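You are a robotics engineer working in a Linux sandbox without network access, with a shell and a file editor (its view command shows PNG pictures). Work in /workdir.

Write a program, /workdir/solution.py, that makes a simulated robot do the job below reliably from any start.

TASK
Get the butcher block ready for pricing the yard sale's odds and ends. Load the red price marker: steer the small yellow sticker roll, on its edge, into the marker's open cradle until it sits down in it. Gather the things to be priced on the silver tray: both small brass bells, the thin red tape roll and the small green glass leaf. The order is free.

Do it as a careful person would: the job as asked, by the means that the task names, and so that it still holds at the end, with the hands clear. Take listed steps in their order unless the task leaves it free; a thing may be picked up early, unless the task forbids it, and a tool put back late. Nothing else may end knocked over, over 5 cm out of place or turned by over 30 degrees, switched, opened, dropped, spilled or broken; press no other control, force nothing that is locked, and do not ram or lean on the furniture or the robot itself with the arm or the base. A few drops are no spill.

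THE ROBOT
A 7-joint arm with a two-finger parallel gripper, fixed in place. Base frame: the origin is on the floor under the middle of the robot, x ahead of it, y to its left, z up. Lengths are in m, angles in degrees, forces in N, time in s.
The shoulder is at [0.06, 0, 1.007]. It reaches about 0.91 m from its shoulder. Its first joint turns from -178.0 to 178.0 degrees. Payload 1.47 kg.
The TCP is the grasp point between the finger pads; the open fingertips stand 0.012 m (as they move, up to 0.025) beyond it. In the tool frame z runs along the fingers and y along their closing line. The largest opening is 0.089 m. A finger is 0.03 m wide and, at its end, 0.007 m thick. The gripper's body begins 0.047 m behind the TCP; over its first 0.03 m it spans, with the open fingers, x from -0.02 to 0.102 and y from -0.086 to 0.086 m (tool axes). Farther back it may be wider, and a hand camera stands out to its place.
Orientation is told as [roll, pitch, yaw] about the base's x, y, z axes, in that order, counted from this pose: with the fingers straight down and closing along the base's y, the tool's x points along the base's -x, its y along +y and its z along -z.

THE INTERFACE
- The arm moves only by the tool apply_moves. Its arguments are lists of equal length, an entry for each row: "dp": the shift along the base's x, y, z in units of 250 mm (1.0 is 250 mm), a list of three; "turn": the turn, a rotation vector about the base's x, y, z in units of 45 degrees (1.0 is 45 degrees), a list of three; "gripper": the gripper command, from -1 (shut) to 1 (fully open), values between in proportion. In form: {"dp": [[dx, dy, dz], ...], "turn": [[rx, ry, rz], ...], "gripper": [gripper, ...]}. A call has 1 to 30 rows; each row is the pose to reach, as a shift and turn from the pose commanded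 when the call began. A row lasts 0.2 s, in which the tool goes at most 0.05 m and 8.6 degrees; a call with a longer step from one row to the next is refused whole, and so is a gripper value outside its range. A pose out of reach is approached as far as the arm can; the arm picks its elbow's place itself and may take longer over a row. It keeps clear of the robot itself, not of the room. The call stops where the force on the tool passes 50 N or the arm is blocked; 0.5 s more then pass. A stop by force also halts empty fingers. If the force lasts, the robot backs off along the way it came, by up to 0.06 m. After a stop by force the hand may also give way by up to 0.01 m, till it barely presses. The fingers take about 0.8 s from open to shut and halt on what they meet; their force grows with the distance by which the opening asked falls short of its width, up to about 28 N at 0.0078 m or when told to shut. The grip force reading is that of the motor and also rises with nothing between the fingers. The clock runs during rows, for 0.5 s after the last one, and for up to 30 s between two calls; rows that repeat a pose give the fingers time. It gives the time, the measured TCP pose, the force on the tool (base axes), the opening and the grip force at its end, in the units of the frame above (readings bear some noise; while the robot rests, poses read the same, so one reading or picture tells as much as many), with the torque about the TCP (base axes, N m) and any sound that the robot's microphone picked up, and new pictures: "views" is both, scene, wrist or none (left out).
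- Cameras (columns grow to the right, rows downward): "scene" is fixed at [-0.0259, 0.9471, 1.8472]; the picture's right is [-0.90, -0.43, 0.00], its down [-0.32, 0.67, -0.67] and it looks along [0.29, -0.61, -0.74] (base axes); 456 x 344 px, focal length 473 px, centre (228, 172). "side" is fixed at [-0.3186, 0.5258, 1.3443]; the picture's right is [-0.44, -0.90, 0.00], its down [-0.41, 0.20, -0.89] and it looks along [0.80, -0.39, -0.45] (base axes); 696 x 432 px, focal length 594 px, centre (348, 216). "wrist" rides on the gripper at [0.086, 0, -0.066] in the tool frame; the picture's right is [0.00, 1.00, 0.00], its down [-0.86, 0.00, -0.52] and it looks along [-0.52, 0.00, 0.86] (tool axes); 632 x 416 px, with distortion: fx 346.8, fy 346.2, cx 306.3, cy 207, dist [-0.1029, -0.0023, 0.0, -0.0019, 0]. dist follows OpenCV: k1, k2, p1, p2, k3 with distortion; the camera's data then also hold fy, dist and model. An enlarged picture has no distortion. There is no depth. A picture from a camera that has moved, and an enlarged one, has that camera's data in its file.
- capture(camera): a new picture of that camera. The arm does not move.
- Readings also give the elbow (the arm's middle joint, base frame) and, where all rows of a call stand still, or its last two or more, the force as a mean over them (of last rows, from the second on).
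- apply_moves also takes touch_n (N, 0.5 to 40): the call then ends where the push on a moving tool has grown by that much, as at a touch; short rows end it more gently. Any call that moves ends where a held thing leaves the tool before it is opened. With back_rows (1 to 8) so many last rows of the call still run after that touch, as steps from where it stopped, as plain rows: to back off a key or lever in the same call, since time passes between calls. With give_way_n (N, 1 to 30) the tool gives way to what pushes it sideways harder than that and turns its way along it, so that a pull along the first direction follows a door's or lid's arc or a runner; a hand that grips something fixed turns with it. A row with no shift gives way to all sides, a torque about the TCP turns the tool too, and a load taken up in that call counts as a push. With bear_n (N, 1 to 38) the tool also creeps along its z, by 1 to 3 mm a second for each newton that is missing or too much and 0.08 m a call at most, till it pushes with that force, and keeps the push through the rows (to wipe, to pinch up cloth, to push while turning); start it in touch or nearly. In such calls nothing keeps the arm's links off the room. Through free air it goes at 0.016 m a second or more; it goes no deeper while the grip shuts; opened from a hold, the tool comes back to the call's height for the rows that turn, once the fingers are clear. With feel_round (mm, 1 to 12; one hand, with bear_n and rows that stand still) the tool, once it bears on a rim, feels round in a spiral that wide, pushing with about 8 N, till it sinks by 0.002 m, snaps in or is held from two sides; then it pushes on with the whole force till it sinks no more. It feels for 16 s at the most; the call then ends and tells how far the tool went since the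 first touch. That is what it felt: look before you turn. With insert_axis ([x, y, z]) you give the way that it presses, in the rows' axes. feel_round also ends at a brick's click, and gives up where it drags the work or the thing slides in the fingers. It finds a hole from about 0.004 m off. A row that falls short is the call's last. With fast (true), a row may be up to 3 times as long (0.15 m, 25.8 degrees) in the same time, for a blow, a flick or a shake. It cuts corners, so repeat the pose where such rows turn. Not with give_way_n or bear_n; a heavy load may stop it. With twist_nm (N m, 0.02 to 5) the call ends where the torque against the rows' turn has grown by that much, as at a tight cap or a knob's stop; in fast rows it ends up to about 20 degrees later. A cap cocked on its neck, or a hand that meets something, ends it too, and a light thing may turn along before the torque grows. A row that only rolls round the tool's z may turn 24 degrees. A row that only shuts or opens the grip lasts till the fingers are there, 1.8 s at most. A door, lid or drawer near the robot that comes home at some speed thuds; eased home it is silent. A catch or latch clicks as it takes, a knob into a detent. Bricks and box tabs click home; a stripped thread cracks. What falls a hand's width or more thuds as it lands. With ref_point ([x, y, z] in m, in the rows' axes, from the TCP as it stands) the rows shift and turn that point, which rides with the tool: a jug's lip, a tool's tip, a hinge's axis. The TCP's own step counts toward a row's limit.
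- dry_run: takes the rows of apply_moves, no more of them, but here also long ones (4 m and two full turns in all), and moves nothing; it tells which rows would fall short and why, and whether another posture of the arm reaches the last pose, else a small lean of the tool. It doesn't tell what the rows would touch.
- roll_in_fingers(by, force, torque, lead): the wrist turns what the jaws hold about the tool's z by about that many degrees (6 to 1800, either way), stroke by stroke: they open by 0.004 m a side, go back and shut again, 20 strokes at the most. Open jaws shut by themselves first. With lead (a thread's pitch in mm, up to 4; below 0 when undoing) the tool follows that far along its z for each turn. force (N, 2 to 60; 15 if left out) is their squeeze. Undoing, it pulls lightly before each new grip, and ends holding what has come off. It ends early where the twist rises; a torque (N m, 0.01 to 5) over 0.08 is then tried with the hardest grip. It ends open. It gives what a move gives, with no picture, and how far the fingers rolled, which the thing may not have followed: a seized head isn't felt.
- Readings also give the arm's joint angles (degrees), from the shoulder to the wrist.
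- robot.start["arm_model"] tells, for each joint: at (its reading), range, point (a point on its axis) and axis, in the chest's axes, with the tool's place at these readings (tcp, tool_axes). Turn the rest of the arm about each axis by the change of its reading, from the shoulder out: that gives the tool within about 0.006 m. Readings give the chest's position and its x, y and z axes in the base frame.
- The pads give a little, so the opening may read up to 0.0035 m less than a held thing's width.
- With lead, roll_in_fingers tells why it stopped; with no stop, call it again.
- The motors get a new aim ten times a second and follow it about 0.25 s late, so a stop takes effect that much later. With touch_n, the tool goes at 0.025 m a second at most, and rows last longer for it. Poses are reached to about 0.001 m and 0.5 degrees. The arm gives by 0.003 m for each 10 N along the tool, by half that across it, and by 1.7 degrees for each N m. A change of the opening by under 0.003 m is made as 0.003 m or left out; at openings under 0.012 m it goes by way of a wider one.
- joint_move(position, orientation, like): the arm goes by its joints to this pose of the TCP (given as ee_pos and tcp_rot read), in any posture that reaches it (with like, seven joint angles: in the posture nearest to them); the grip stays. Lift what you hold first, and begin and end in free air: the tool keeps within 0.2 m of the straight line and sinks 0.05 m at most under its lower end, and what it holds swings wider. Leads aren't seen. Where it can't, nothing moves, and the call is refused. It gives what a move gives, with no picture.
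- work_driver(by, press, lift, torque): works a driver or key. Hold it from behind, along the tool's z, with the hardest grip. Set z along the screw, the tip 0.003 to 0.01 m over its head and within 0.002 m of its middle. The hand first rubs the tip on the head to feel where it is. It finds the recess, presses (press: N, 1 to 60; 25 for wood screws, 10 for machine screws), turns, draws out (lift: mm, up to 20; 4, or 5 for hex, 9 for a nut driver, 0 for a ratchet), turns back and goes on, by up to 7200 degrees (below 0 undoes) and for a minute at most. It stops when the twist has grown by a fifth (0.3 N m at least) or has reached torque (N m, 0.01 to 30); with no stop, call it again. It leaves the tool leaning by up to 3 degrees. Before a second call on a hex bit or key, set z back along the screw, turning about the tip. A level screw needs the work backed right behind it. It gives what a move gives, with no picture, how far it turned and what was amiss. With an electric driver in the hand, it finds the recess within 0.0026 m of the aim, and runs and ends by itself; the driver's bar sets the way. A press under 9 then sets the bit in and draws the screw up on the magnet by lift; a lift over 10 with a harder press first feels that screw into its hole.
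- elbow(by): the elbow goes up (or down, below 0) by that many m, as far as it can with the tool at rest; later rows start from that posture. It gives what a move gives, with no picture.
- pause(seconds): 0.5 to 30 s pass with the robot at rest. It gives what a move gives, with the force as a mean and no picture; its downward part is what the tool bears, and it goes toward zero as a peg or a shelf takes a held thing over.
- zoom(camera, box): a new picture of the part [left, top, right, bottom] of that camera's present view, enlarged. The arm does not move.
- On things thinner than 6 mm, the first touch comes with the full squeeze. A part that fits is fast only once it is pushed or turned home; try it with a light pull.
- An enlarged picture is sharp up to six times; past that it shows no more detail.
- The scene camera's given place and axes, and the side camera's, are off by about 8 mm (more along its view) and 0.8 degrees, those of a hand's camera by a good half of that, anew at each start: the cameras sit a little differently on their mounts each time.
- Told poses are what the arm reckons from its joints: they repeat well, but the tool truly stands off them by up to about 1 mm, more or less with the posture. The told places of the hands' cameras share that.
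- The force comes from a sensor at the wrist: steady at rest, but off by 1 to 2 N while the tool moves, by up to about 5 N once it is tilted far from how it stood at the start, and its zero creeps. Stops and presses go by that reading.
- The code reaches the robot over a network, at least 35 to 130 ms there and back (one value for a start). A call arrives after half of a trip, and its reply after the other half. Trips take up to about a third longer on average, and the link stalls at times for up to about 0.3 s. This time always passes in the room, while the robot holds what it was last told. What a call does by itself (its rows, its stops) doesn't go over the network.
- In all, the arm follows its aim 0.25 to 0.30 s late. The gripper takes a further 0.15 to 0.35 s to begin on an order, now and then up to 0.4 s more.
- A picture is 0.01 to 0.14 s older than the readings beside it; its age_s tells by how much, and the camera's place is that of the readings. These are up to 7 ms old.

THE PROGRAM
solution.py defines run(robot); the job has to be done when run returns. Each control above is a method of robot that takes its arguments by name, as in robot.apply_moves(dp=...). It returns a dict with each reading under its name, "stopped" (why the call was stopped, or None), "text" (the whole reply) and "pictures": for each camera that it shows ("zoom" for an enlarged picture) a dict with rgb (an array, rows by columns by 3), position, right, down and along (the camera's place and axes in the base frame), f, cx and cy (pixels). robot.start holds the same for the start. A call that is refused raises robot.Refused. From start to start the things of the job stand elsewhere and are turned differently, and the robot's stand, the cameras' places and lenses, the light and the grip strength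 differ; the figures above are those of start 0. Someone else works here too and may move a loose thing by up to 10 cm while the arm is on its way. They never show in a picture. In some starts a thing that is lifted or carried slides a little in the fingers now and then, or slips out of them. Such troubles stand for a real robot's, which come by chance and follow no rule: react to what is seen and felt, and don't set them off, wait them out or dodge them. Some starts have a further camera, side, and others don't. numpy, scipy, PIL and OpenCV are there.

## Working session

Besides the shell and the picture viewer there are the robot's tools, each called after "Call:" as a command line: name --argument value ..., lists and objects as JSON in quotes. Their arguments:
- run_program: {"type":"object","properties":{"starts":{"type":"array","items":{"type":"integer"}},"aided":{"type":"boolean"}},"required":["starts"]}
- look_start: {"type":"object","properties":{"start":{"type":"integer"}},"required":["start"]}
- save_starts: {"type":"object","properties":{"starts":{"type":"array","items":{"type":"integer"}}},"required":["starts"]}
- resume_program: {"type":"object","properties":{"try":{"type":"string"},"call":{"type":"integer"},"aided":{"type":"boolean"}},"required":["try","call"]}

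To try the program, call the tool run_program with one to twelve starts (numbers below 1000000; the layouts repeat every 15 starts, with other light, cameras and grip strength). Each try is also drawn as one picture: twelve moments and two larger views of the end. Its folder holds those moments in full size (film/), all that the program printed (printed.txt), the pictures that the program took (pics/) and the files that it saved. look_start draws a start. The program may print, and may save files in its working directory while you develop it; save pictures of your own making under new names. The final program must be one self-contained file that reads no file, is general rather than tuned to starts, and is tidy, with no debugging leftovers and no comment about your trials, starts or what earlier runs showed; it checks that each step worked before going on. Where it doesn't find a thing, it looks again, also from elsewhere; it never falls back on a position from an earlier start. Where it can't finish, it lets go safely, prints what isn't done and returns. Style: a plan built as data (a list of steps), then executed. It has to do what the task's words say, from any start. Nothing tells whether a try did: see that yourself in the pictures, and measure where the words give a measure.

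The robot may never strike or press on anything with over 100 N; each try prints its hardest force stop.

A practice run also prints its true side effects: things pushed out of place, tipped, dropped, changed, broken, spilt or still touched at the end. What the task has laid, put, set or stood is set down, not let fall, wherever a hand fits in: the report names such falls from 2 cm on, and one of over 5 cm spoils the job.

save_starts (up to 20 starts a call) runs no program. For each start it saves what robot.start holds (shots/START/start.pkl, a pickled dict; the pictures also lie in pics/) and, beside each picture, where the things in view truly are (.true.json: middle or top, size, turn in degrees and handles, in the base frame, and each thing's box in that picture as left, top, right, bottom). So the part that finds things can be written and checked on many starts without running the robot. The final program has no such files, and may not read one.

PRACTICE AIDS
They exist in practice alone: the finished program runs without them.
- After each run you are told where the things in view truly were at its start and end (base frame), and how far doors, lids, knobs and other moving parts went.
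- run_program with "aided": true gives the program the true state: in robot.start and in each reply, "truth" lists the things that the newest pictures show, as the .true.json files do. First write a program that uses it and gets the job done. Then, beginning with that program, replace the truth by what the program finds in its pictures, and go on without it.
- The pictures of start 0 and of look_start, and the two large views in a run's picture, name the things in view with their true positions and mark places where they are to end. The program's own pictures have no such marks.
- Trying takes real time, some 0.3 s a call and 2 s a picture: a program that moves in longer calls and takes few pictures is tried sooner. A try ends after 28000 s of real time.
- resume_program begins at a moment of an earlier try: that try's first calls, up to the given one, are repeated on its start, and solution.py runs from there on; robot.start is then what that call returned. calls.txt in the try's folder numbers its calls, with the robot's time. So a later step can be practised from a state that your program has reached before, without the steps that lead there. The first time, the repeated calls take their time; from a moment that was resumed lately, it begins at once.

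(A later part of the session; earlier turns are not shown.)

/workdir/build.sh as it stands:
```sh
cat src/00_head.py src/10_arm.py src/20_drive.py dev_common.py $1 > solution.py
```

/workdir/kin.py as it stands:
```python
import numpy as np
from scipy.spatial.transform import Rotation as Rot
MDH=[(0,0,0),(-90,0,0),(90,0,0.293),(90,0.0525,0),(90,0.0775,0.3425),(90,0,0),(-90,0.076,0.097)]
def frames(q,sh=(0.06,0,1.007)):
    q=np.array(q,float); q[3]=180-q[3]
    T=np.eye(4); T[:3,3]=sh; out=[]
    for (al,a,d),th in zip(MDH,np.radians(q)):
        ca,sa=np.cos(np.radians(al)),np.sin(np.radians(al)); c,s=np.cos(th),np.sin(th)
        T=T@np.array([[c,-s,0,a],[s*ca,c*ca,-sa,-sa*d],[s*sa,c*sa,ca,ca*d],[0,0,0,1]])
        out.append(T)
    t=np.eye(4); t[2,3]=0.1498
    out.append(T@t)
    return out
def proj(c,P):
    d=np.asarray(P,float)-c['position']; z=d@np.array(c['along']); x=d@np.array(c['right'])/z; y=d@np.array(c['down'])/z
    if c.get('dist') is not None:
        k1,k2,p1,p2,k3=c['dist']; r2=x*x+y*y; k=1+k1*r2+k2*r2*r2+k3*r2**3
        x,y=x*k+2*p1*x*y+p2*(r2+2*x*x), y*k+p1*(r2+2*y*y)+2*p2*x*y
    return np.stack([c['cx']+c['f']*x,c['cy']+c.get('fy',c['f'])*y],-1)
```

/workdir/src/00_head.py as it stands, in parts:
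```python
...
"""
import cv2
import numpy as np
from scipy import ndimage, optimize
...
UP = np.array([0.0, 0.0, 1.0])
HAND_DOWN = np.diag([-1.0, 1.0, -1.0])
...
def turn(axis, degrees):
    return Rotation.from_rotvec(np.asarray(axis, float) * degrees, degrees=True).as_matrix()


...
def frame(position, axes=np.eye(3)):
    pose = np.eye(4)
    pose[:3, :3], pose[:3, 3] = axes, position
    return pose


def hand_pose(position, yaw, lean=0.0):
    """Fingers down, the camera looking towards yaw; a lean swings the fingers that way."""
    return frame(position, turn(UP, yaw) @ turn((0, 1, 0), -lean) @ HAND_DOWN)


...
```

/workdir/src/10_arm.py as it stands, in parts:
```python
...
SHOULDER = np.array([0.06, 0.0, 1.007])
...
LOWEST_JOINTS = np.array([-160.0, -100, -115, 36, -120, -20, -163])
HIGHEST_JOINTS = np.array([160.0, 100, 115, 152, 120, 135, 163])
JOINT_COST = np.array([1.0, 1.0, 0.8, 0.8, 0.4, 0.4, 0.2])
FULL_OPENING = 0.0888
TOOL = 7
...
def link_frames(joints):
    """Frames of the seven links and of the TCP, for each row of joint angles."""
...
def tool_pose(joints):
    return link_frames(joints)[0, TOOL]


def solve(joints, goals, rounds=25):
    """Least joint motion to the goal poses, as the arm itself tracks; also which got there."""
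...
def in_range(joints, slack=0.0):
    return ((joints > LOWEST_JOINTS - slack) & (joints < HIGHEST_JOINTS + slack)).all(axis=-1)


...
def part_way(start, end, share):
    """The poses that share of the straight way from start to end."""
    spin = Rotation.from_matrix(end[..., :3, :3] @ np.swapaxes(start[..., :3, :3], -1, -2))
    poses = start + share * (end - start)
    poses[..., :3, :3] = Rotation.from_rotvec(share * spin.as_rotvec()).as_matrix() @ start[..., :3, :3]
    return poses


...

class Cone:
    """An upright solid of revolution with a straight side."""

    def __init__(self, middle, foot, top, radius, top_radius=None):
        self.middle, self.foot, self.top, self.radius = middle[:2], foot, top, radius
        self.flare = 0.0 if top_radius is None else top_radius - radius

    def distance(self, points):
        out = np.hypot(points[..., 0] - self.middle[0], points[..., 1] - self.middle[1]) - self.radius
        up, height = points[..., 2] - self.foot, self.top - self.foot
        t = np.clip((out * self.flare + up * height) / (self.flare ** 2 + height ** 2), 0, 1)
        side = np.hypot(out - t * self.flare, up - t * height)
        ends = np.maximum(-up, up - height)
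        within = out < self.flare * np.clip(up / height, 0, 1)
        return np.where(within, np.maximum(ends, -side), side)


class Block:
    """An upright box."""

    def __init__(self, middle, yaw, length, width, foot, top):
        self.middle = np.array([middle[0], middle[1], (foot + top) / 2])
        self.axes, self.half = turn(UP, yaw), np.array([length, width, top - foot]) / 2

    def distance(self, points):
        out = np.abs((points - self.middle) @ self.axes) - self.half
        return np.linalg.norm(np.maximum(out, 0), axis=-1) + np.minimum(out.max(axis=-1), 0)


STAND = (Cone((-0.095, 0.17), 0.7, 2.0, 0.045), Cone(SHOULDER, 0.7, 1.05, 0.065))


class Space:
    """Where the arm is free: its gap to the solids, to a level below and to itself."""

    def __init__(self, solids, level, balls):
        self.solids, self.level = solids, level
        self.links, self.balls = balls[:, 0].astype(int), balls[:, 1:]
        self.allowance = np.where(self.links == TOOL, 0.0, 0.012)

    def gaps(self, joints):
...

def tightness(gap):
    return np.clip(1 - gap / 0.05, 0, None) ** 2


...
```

```bash
cd /workdir && cat > over.py <<'E'
import pickle,numpy as np,cv2,sys,json,glob,os
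from scipy.spatial.transform import Rotation as Rot
from kin import proj
X=pickle.load(open('handeye0.pkl','rb'))
def load(run,n,fix=True):
    f=glob.glob(f'runs/{run}_*/pics/{n}_*.png')[0]; c=json.load(open(f[:-4]+'.json')); c['rgb']=cv2.imread(f)
    if fix and c['position'][2]<1.3:
        R=np.array([c['right'],c['down'],c['along']]).T; c['position']=c['position']+R@X[:3]; R=R@Rot.from_rotvec(X[3:]).as_matrix(); c['right'],c['down'],c['along']=R.T
    return c
def box(x0,x1,y0,y1,z0,z1):
    r=lambda z:[(x0,y0,z),(x1,y0,z),(x1,y1,z),(x0,y1,z),(x0,y0,z)]
    return [r(z0),r(z1)]+[[a,b] for a,b in zip(r(z0)[:4],r(z1)[:4])]
def circ(x,y,z,r): a=np.linspace(0,2*np.pi,40); return [np.c_[x+r*np.cos(a),y+r*np.sin(a),z+0*a]]
def draw(c,lines,k=1,gain=1.2):
    im=cv2.resize(np.clip(c['rgb']*gain,0,255).astype(np.uint8),None,fx=k,fy=k,interpolation=cv2.INTER_CUBIC)
    for l in lines:
        l=np.array(l,float); l=np.concatenate([np.linspace(a,b,6) for a,b in zip(l,l[1:])])
        cv2.polylines(im,[np.round((proj(c,l)*k-0.5)*16).astype(np.int32)],False,(255,255,0),1,cv2.LINE_AA,4)
    return im
def crop(c,im,p,k,w=420,h=330):
    u,v=(proj(c,p)*k).astype(int); im=cv2.copyMakeBorder(im,h,h,w,w,0); return im[v+h-h//2:v+h+h//2,u+w-w//2:u+w+w//2]
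def grid(ims,cols):
    while len(ims)%cols: ims.append(0*ims[0])
    cv2.imwrite('v/a.png',np.vstack([np.hstack(ims[j:j+cols]) for j in range(0,len(ims),cols)]))
if __name__=='__main__':
    L=box(.23,.33,.08,.264,.805,.85)+box(.23,.33,.08,.196,.85,.88)+box(.26,.30,.196,.262,.85,.872)+box(.263,.297,.199,.259,.872,.872)+circ(.28,.16,.905,.018)
    ims=[]
    for n,k,p in [('032',2,(.28,.22,.86)),('033',1,(.28,.24,.86)),('042',2,(.28,.2,.86)),('019',2,(.29,.21,.86)),('051',1.5,(.28,.15,.86)),('000',2,(.3,.19,.86))]:
        c=load('005',n) if n!='000' else load('005','027'); ims.append(crop(c,draw(c,L,k),np.array(p),k,600,440))
    grid(ims,2)
E
python3 over.py
```

```text
(no output)
```

View /workdir/v/a.png

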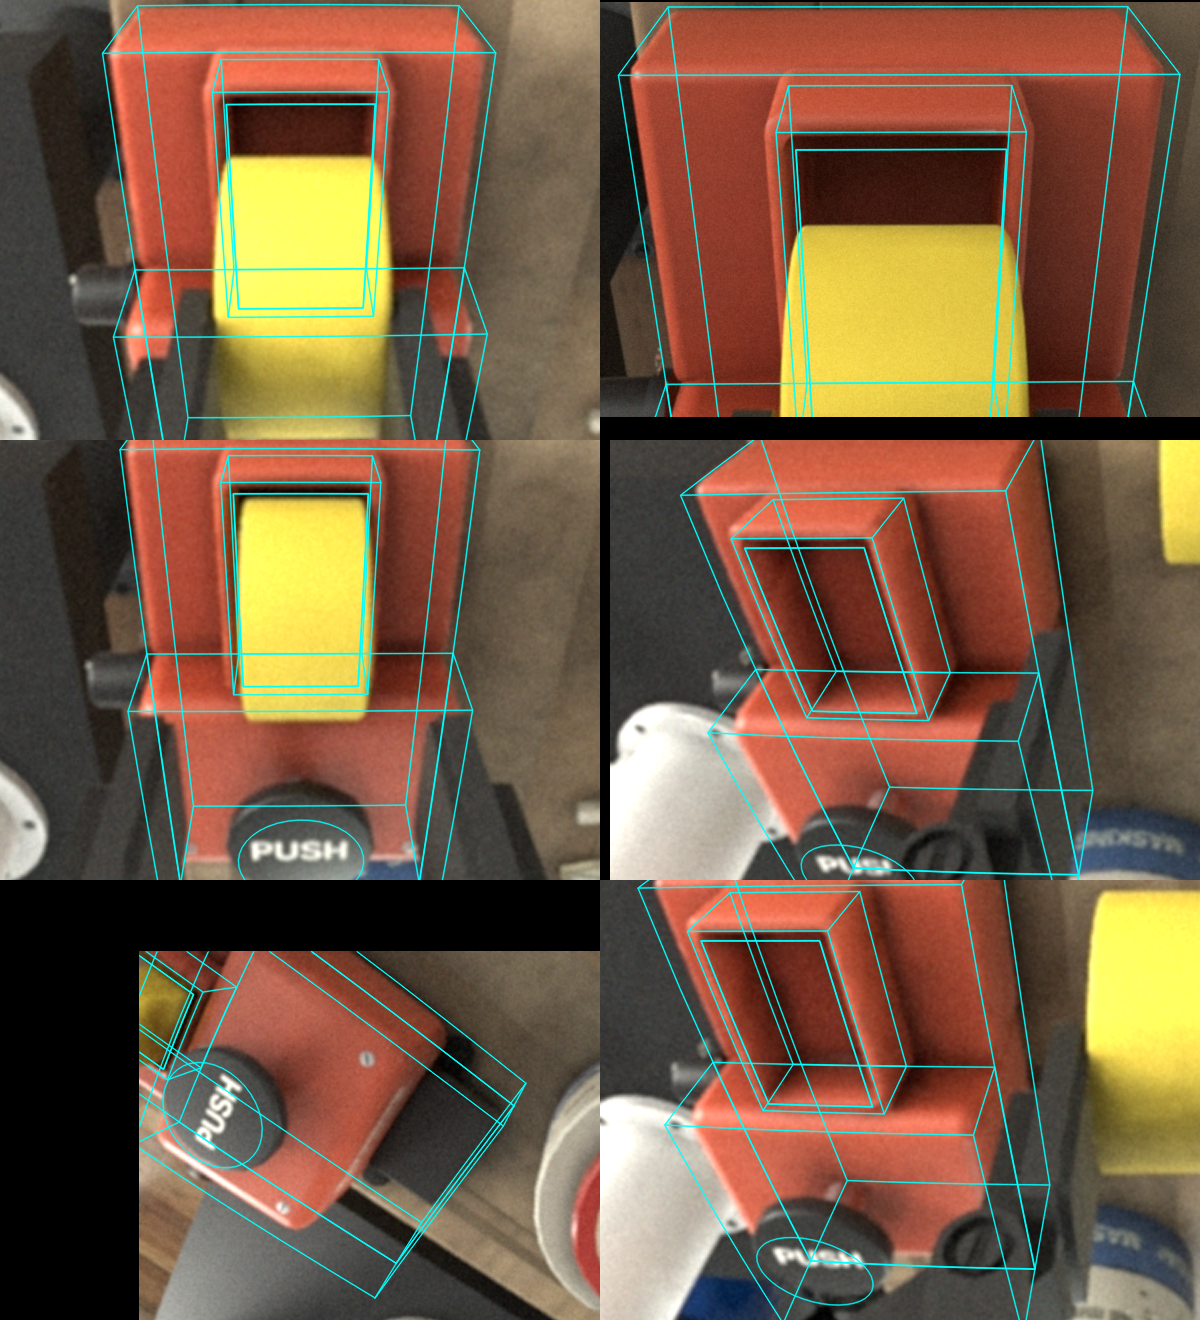

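```bash
cd /workdir && python3 - <<'E'
import re
s=open('src/00_head.py').read()
s=s.replace('import cv2\n','from collections import namedtuple\nfrom itertools import product\n\nimport cv2\n')
s=s.replace('def hand_pose(position, yaw, lean=0.0):\n    """Fingers down, the camera looking towards yaw; a lean swings the fingers that way."""\n    return frame(position, turn(UP, yaw) @ turn((0, 1, 0), -lean) @ HAND_DOWN)',
 'def hand_pose(position, yaw, lean=0.0, tilt=0.0):\n    """Fingers down, the camera looking towards yaw; a lean swings them that way, a tilt aside."""\n    return frame(position, Rotation.from_euler("ZYX", (yaw, -lean, tilt), degrees=True).as_matrix() @ HAND_DOWN)')
open('src/00_head.py','w').write(s)
s=open('src/10_arm.py').read()
a=s.index('class Cone:'); b=s.index('def tightness')
s=s[:a]+'''class Cone:
    """An upright solid of revolution with a straight side."""

    def __init__(self, foot, top, radius, top_radius=None, middle=(0, 0)):
        self.middle, self.foot, self.top, self.radius = middle, foot, top, radius
        self.flare = 0.0 if top_radius is None else top_radius - radius

    def distance(self, points):
        out = np.hypot(points[..., 0] - self.middle[0], points[..., 1] - self.middle[1]) - self.radius
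        up, height = points[..., 2] - self.foot, self.top - self.foot
        t = np.clip((out * self.flare + up * height) / (self.flare ** 2 + height ** 2), 0, 1)
        side = np.hypot(out - t * self.flare, up - t * height)
        ends = np.maximum(-up, up - height)
        within = out < self.flare * np.clip(up / height, 0, 1)
        return np.where(within, np.maximum(ends, -side), side)


class Block:
    """A box, given by its ranges along x, y and z."""

    def __init__(self, *ranges):
        self.middle, self.half = np.mean(ranges, axis=1), np.ptp(ranges, axis=1) / 2
        self.corners = np.array(list(product(*ranges)))

    def distance(self, points):
        out = np.abs(points - self.middle) - self.half
        return np.linalg.norm(np.maximum(out, 0), axis=-1) + np.minimum(out.max(axis=-1), 0)


POST = Cone(0.7, 2.0, 0.045, middle=(-0.095, 0.17))
PEDESTAL = Cone(0.7, 1.05, 0.065, middle=SHOULDER)


class Space:
    """Where the arm is free: its gap to the things, to a level below and to itself.

    A gap to a low thing counts `ease` times its size: only the hand can meet those, and it feels
    them. A fence is a convex outline and a ceiling that the TCP has to keep within.
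    """

    def __init__(self, things, level, balls, ease=2.0, fence=None):
        self.things, self.level, self.ease, self.fence = things, level, ease, fence
        self.links, self.balls = balls[:, 0].astype(int), balls[:, 1:]

    def gaps(self, joints):
        frames = link_frames(joints)
        carriers = frames[:, self.links]
        points = (carriers[..., :3, :3] @ self.balls[:, :3, None])[..., 0] + carriers[..., :3, 3]
        radii, hand = self.balls[:, 3], self.links == TOOL
        near, far = self.links <= 2, (self.links >= 5) & (radii > 0.017)
        between = np.linalg.norm(points[:, near, None] - points[:, None, far], axis=-1)
        gaps = [self.ease * (points[..., 2] - self.level - radii),
                POST.distance(points) - radii - 0.01,
                PEDESTAL.distance(points[:, far]) - radii[far] - 0.01,
                (between - radii[near, None]).min(axis=1) - radii[far] - 0.01]
        for thing in self.things:
            if thing.shape.tall:
                gaps.append(thing.distance(points) - radii - np.where(hand, 0.0, 0.012))
            else:
                gaps.append(self.ease * (thing.distance(points[:, hand]) - radii[hand]))
        if self.fence is not None:
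            gaps.append(-frames[:, TOOL, :, 3] @ self.fence.T)
        return np.min([part.min(axis=1) for part in gaps], axis=0)

    def hop_gap(self, start, end):
        count = 2 + int(np.linalg.norm((end - start) * JOINT_COST) / 1.5)
        return self.gaps(np.linspace(start, end, count)).min()

    def glide_gaps(self, joints, ends):
        """Least gap, and last joint angles, of straight tool moves from each row of joints."""
        joints = np.atleast_2d(joints)
        starts = link_frames(joints)[:, TOOL]
        count = 1 + int(np.abs((ends - starts)[:, :3] * [0.12, 0.12, 0.12, 1]).max() / 0.025)
        gap = np.full(len(joints), np.inf)
        for i in range(count):
            joints, reached = solve(joints, part_way(starts, ends, (i + 1) / count), 6)
            gap = np.where(reached & in_range(joints, SLACK), np.minimum(gap, self.gaps(joints)), -1)
        return gap, joints


'''+s[b:]
s=s.replace('JOINT_COST =','SLACK = np.array([9.0, 9, 9, 9, 9, 9, 6]) * [1, 1, 1, 0.3, 1, 1, 1]\nJOINT_COST =')
s=s.replace('SLACK = np.array([9.0, 9, 9, 9, 9, 9, 6]) * [1, 1, 1, 0.3, 1, 1, 1]','SLACK = np.array([9.0, 9, 9, 3, 9, 9, 6])')
s=s.replace('[160.0, 100, 115, 152, 120, 135, 163]','[160.0, 100, 115, 157, 120, 135, 163]')
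open('src/10_arm.py','w').write(s)
s=open('src/00_head.py').read()
s=s.replace('from scipy.spatial.transform','from scipy.spatial import ConvexHull\nfrom scipy.spatial.transform')
open('src/00_head.py','w').write(s)
E
python3 -c "
import pickle
s=pickle.load(open('shots/0/start.pkl','rb'))
for j in s['arm_model']['joints']: print(j.get('range'),end=' ')
print(s.keys())
L=pickle.load(open('runs/007_start0/log.pkl','rb'))
print(L[10][2].keys()); print([ (t['name'],t.get('size')) for t in L[10][2]['truth']])
"
cat > src/20_drive.py <<'E'
# ---------------------------------------------------------------- driving the arm

class Arm:
    """The robot's controls, with the newest readings and the pose last commanded."""

    def __init__(self, robot):
        self.robot, self.command = robot, 1.0
        self.note(robot.start)

    def note(self, reply, aim=None):
        self.joints = np.array(reply["joint angles"])
        self.opening, self.force = reply["opening"], np.array(reply["force"])
        axes = Rotation.from_euler("xyz", reply["tcp_rot"], degrees=True).as_matrix()
        self.pose = frame(reply["ee_pos"], axes @ HAND_DOWN)
        stopped = reply["stopped"]
        arrived = aim is not None and not stopped and apart(aim, self.pose) < 0.004
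        self.aim = aim if arrived else self.pose
        return stopped

    def glide(self, end, step=0.03, **options):
        """Move the tool in a straight line; returns why it was stopped, if it was."""
        shift = end[:3, 3] - self.aim[:3, 3]
        spin = Rotation.from_matrix(end[:3, :3] @ self.aim[:3, :3].T).as_rotvec(degrees=True)
        count = int(np.clip(np.ceil(max(np.linalg.norm(shift) / step, np.linalg.norm(spin) / 6)), 1, 30))
        shares = np.arange(1, count + 1)[:, None] / count
        reply = self.robot.apply_moves(dp=(shares * shift / 0.25).tolist(), turn=(shares * spin / 45).tolist(),
                                       gripper=[self.command] * count, **options)
        return self.note(reply, end)

    def grip(self, opening):
        self.command = float(np.clip(2 * opening / FULL_OPENING - 1, -1, 1))
        reply = self.robot.apply_moves(dp=[[0, 0, 0]] * 2, turn=[[0, 0, 0]] * 2, gripper=[self.command] * 2)
        return self.note(reply, self.aim)

    def hop(self, joints):
        """Move joint by joint; where the robot refuses that, the tool glides there."""
        pose = tool_pose(joints)
        angles = Rotation.from_matrix(pose[:3, :3] @ HAND_DOWN).as_euler("xyz", degrees=True)
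        try:
            reply = self.robot.joint_move(position=pose[:3, 3].tolist(), orientation=angles.tolist(),
                                          like=joints.tolist())
        except self.robot.Refused:
            return self.glide(pose)
        return self.note(reply, pose)


E
cat >> src/00_head.py <<'E'
def apart(pose, other):
    return np.linalg.norm(pose[:3, 3] - other[:3, 3])


E
tail -12 src/00_head.py
```

```text
    return np.asarray(points, float) @ pose[:3, :3].T + pose[:3, 3]


def ring(radius, z, count=24):
    a = np.linspace(0, 2 * np.pi, count, endpoint=False)
    return np.c_[radius * np.cos(a), radius * np.sin(a), np.full(count, z)]


def apart(pose, other):
    return np.linalg.norm(pose[:3, 3] - other[:3, 3])

Traceback (most recent call last):
  File "<string>", line 4, in <module>
    for j in s['arm_model']['joints']: print(j.get('range'),end=' ')
             ~~~~~~~~~~~~~~^^^^^^^^^^
KeyError: 'joints'
```

```bash
cd /workdir && python3 -c "
import pickle
s=pickle.load(open('shots/0/start.pkl','rb'))
print(str(s['arm_model'])[:900]); print(s.keys())
L=pickle.load(open('runs/007_start0/log.pkl','rb'))
print(L[10][2].keys()); print([ (t['name'],t.get('size')) for t in L[10][2]['truth']])
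print({k:v for k,v in L[10][2]['pictures']['wrist'].items() if k!='rgb'})
"; python3 - <<'E'
import cv2,numpy as np
ims=[]
for i in (2,6,14):
    a=cv2.imread(f'/workdir/shots/{i}/pics/000_scene.png'); b=cv2.imread(f'/workdir/shots/{i}/pics/000_wrist.png'); b=cv2.resize(b,(523,344),interpolation=cv2.INTER_AREA)
    ims.append(np.hstack([a,b]))
cv2.imwrite('/workdir/v/a.png',np.vstack(ims))
E
```

```text
{'at': [82.16, -58.78, -47.63, 123.87, -40.08, 101.02, -136.47], 'range': [[-175.0, 175.0], [-116.0, 118.0], [-175.0, 175.0], [-3.0, 181.0], [-175.0, 175.0], [-95.0, 178.0], [-175.0, 175.0]], 'point': [[0.06, 0.0, 0.0], [0.06, 0.0, 0.0], [0.0258, -0.2482, 0.1519], [0.0667, -0.2354, 0.1821], [0.3369, -0.0478, 0.3053], [0.3369, -0.0478, 0.3053], [0.3919, 0.0044, 0.2082]], 'axis': [[0.0, 0.0, 1.0], [-0.9907, 0.1364, 0.0], [-0.1167, -0.8472, 0.5183], [-0.6154, 0.4713, 0.6318], [0.7123, 0.6758, 0.1897], [-0.6882, 0.7255, -0.0004], [-0.0007, -0.0013, -1.0]], 'slides': [False, False, False, False, False, False, False], 'tcp': [0.3918, 0.0042, 0.0584], 'tool_axes': [[-1.0, 0.0007, 0.0007], [0.0007, 1.0, -0.0013], [-0.0007, -0.0013, -1.0]]}
dict_keys(['stopped', 'text', 't', 'ee_pos', 'tcp_rot', 'force', 'ft_torque', 'opening', 'grasp_force', 'joint angles', 'elbow', 'chest position', 'chest axes', 'pictures', 'arm_model'])
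dict_keys(['stopped', 'text', 'taken', 'truth', 'pictures'])
[('price sticker roll', [0.03, 0.057, 0.057]), ('price marker cradle', [0.034, 0.06]), ('electrical tape roll', [0.092, 0.088, 0.012]), ('silver tray', [0.22, 0.16, 0.012]), ('small brass bell', [0.032, 0.032, 0.028]), ('small brass bell', [0.032, 0.032, 0.028]), ('leaf suncatcher', [0.08, 0.052, 0.005]), ('butterfly suncatcher', [0.107, 0.206, 0.005]), ('stained glass panel', [0.32, 0.137, 0.005]), ('bird suncatcher', [0.13, 0.065, 0.005]), ('hanging rod', [0.27, 0.009, 0.009]), ('clock box', [0.15, 0.085, 0.115]), ('packing tape roll', [0.112, 0.107, 0.048]), ('wavy table lamp', [0.293, 0.293, 0.668]), ('masking tape roll', [0.116, 0.11, 0.036]), ('butcher block table', [0.6, 0.6, 0.805])]
{'position': array([ 0.7994, -0.0216,  0.9668]), 'right': array([ 5.030e-01, -8.643e-01,  3.000e-04]), 'down': array([-0.7438, -0.4327,  0.5095]), 'along': array([-0.4402, -0.2565, -0.8605]), 'f': 346.8, 'cx': 306.3, 'cy': 207.0, 'fy': 346.2, 'dist': array([-0.1029, -0.0023,  0.    , -0.0019,  0.    ]), 'model': 'radial', 'age_s': 0.124}
```

View /workdir/v/a.png

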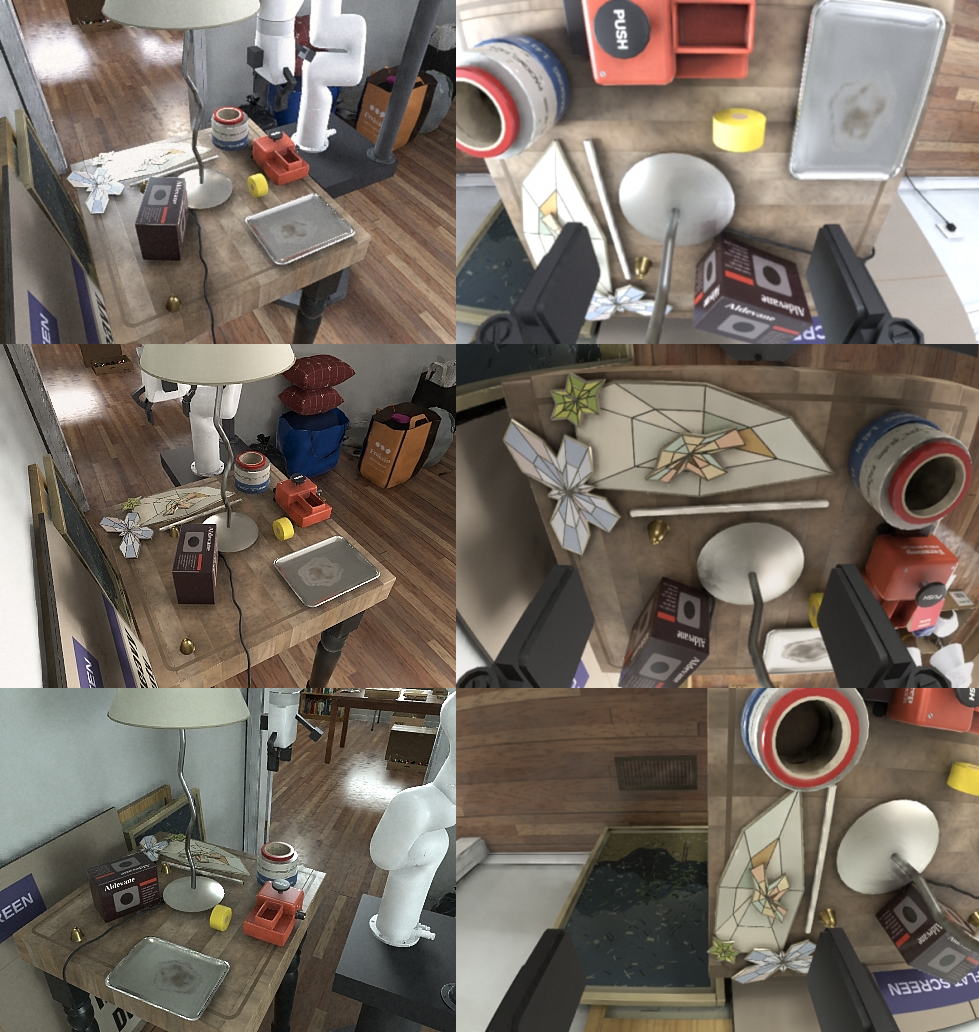

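```bash
cd /workdir && python3 - <<'E'
import pickle
exec(open('src/00_head.py').read())
np.set_printoptions(precision=3,suppress=True,linewidth=170)
for i in range(15):
    s=pickle.load(open(f'shots/{i}/start.pkl','rb')); c=s['pictures']['wrist']
    R=Rotation.from_euler('xyz',s['tcp_rot'],degrees=True).as_matrix()@HAND_DOWN
    print(i,R.T@(np.array(c['position'])-s['ee_pos']),R.T@c['along'],c['rgb'].shape[:2],c['f'],c['cx'],c['cy'],c.get('dist'),c.get('model'),'| scene',np.array(s['pictures']['scene']['position']),s['pictures']['scene']['f'],s['pictures']['scene'].get('dist'),s['pictures']['side'].get('dist'))
E
```

```text
0 [ 0.087  0.    -0.066] [-0.517  0.001  0.856] (416, 632) 346.8 306.3 207.0 [-0.103 -0.002  0.    -0.002  0.   ] radial | scene [-0.026  0.947  1.847] 472.6 None None
1 [ 0.086  0.    -0.066] [-0.517 -0.001  0.856] (416, 632) 346.8 306.3 207.0 [-0.103 -0.002  0.    -0.002  0.   ] radial | scene [-0.319  0.929  1.642] 472.6 None None
2 [ 0.086  0.    -0.066] [-0.517  0.001  0.856] (416, 632) 346.8 306.3 207.0 [-0.103 -0.002  0.    -0.002  0.   ] radial | scene [0.77  0.825 1.463] 371.4 None None
3 [ 0.086 -0.    -0.066] [-0.517  0.001  0.856] (416, 632) 346.8 306.3 207.0 [-0.103 -0.002  0.    -0.002  0.   ] radial | scene [-0.073  0.772  1.451] 416.6 None None
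4 [ 0.086  0.    -0.066] [-0.517  0.001  0.856] (416, 632) 346.8 306.3 207.0 [-0.103 -0.002  0.    -0.002  0.   ] radial | scene [0.841 0.831 1.445] 411.5 None None
5 [ 0.086 -0.    -0.066] [-0.518 -0.001  0.855] (416, 632) 346.8 306.3 207.0 [-0.103 -0.002  0.    -0.002  0.   ] radial | scene [0.098 0.662 1.663] 379.3 None None
6 [ 0.086  0.    -0.066] [-0.517  0.002  0.856] (416, 632) 346.8 306.3 207.0 [-0.103 -0.002  0.    -0.002  0.   ] radial | scene [ 1.111 -0.42   1.487] 347.6 None None
7 [ 0.087 -0.    -0.065] [-0.516 -0.001  0.857] (416, 632) 346.8 306.3 207.0 [-0.103 -0.002  0.    -0.002  0.   ] radial | scene [0.619 0.686 1.684] 388.0 None None
8 [ 0.087 -0.    -0.066] [-0.519 -0.     0.855] (416, 632) 346.8 306.3 207.0 [-0.103 -0.002  0.    -0.002  0.   ] radial | scene [0.569 0.709 1.663] 405.5 None None
9 [ 0.087  0.    -0.066] [-0.517  0.001  0.856] (416, 632) 346.8 306.3 207.0 [-0.103 -0.002  0.    -0.002  0.   ] radial | scene [0.18  1.121 1.74 ] 472.6 None None
10 [ 0.086 -0.001 -0.066] [-0.519  0.     0.855] (416, 632) 346.8 306.3 207.0 [-0.103 -0.002  0.    -0.002  0.   ] radial | scene [0.655 0.666 1.688] 389.5 None None
11 [ 0.087  0.    -0.066] [-0.517  0.     0.856] (416, 632) 346.8 306.3 207.0 [-0.103 -0.002  0.    -0.002  0.   ] radial | scene [ 0.886 -0.453  1.527] 364.1 None None
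12 [ 0.086 -0.001 -0.066] [-0.517 -0.     0.856] (416, 632) 346.8 306.3 207.0 [-0.103 -0.002  0.    -0.002  0.   ] radial | scene [0.418 0.755 1.633] 464.6 None None
13 [ 0.086  0.    -0.066] [-0.517  0.001  0.856] (416, 632) 346.8 306.3 207.0 [-0.103 -0.002  0.    -0.002  0.   ] radial | scene [-0.277  0.966  1.593] 472.6 None None
14 [ 0.086 -0.    -0.066] [-0.519  0.     0.855] (416, 632) 346.8 306.3 207.0 [-0.103 -0.002  0.    -0.002  0.   ] radial | scene [0.103 0.89  1.431] 386.8 None None
```

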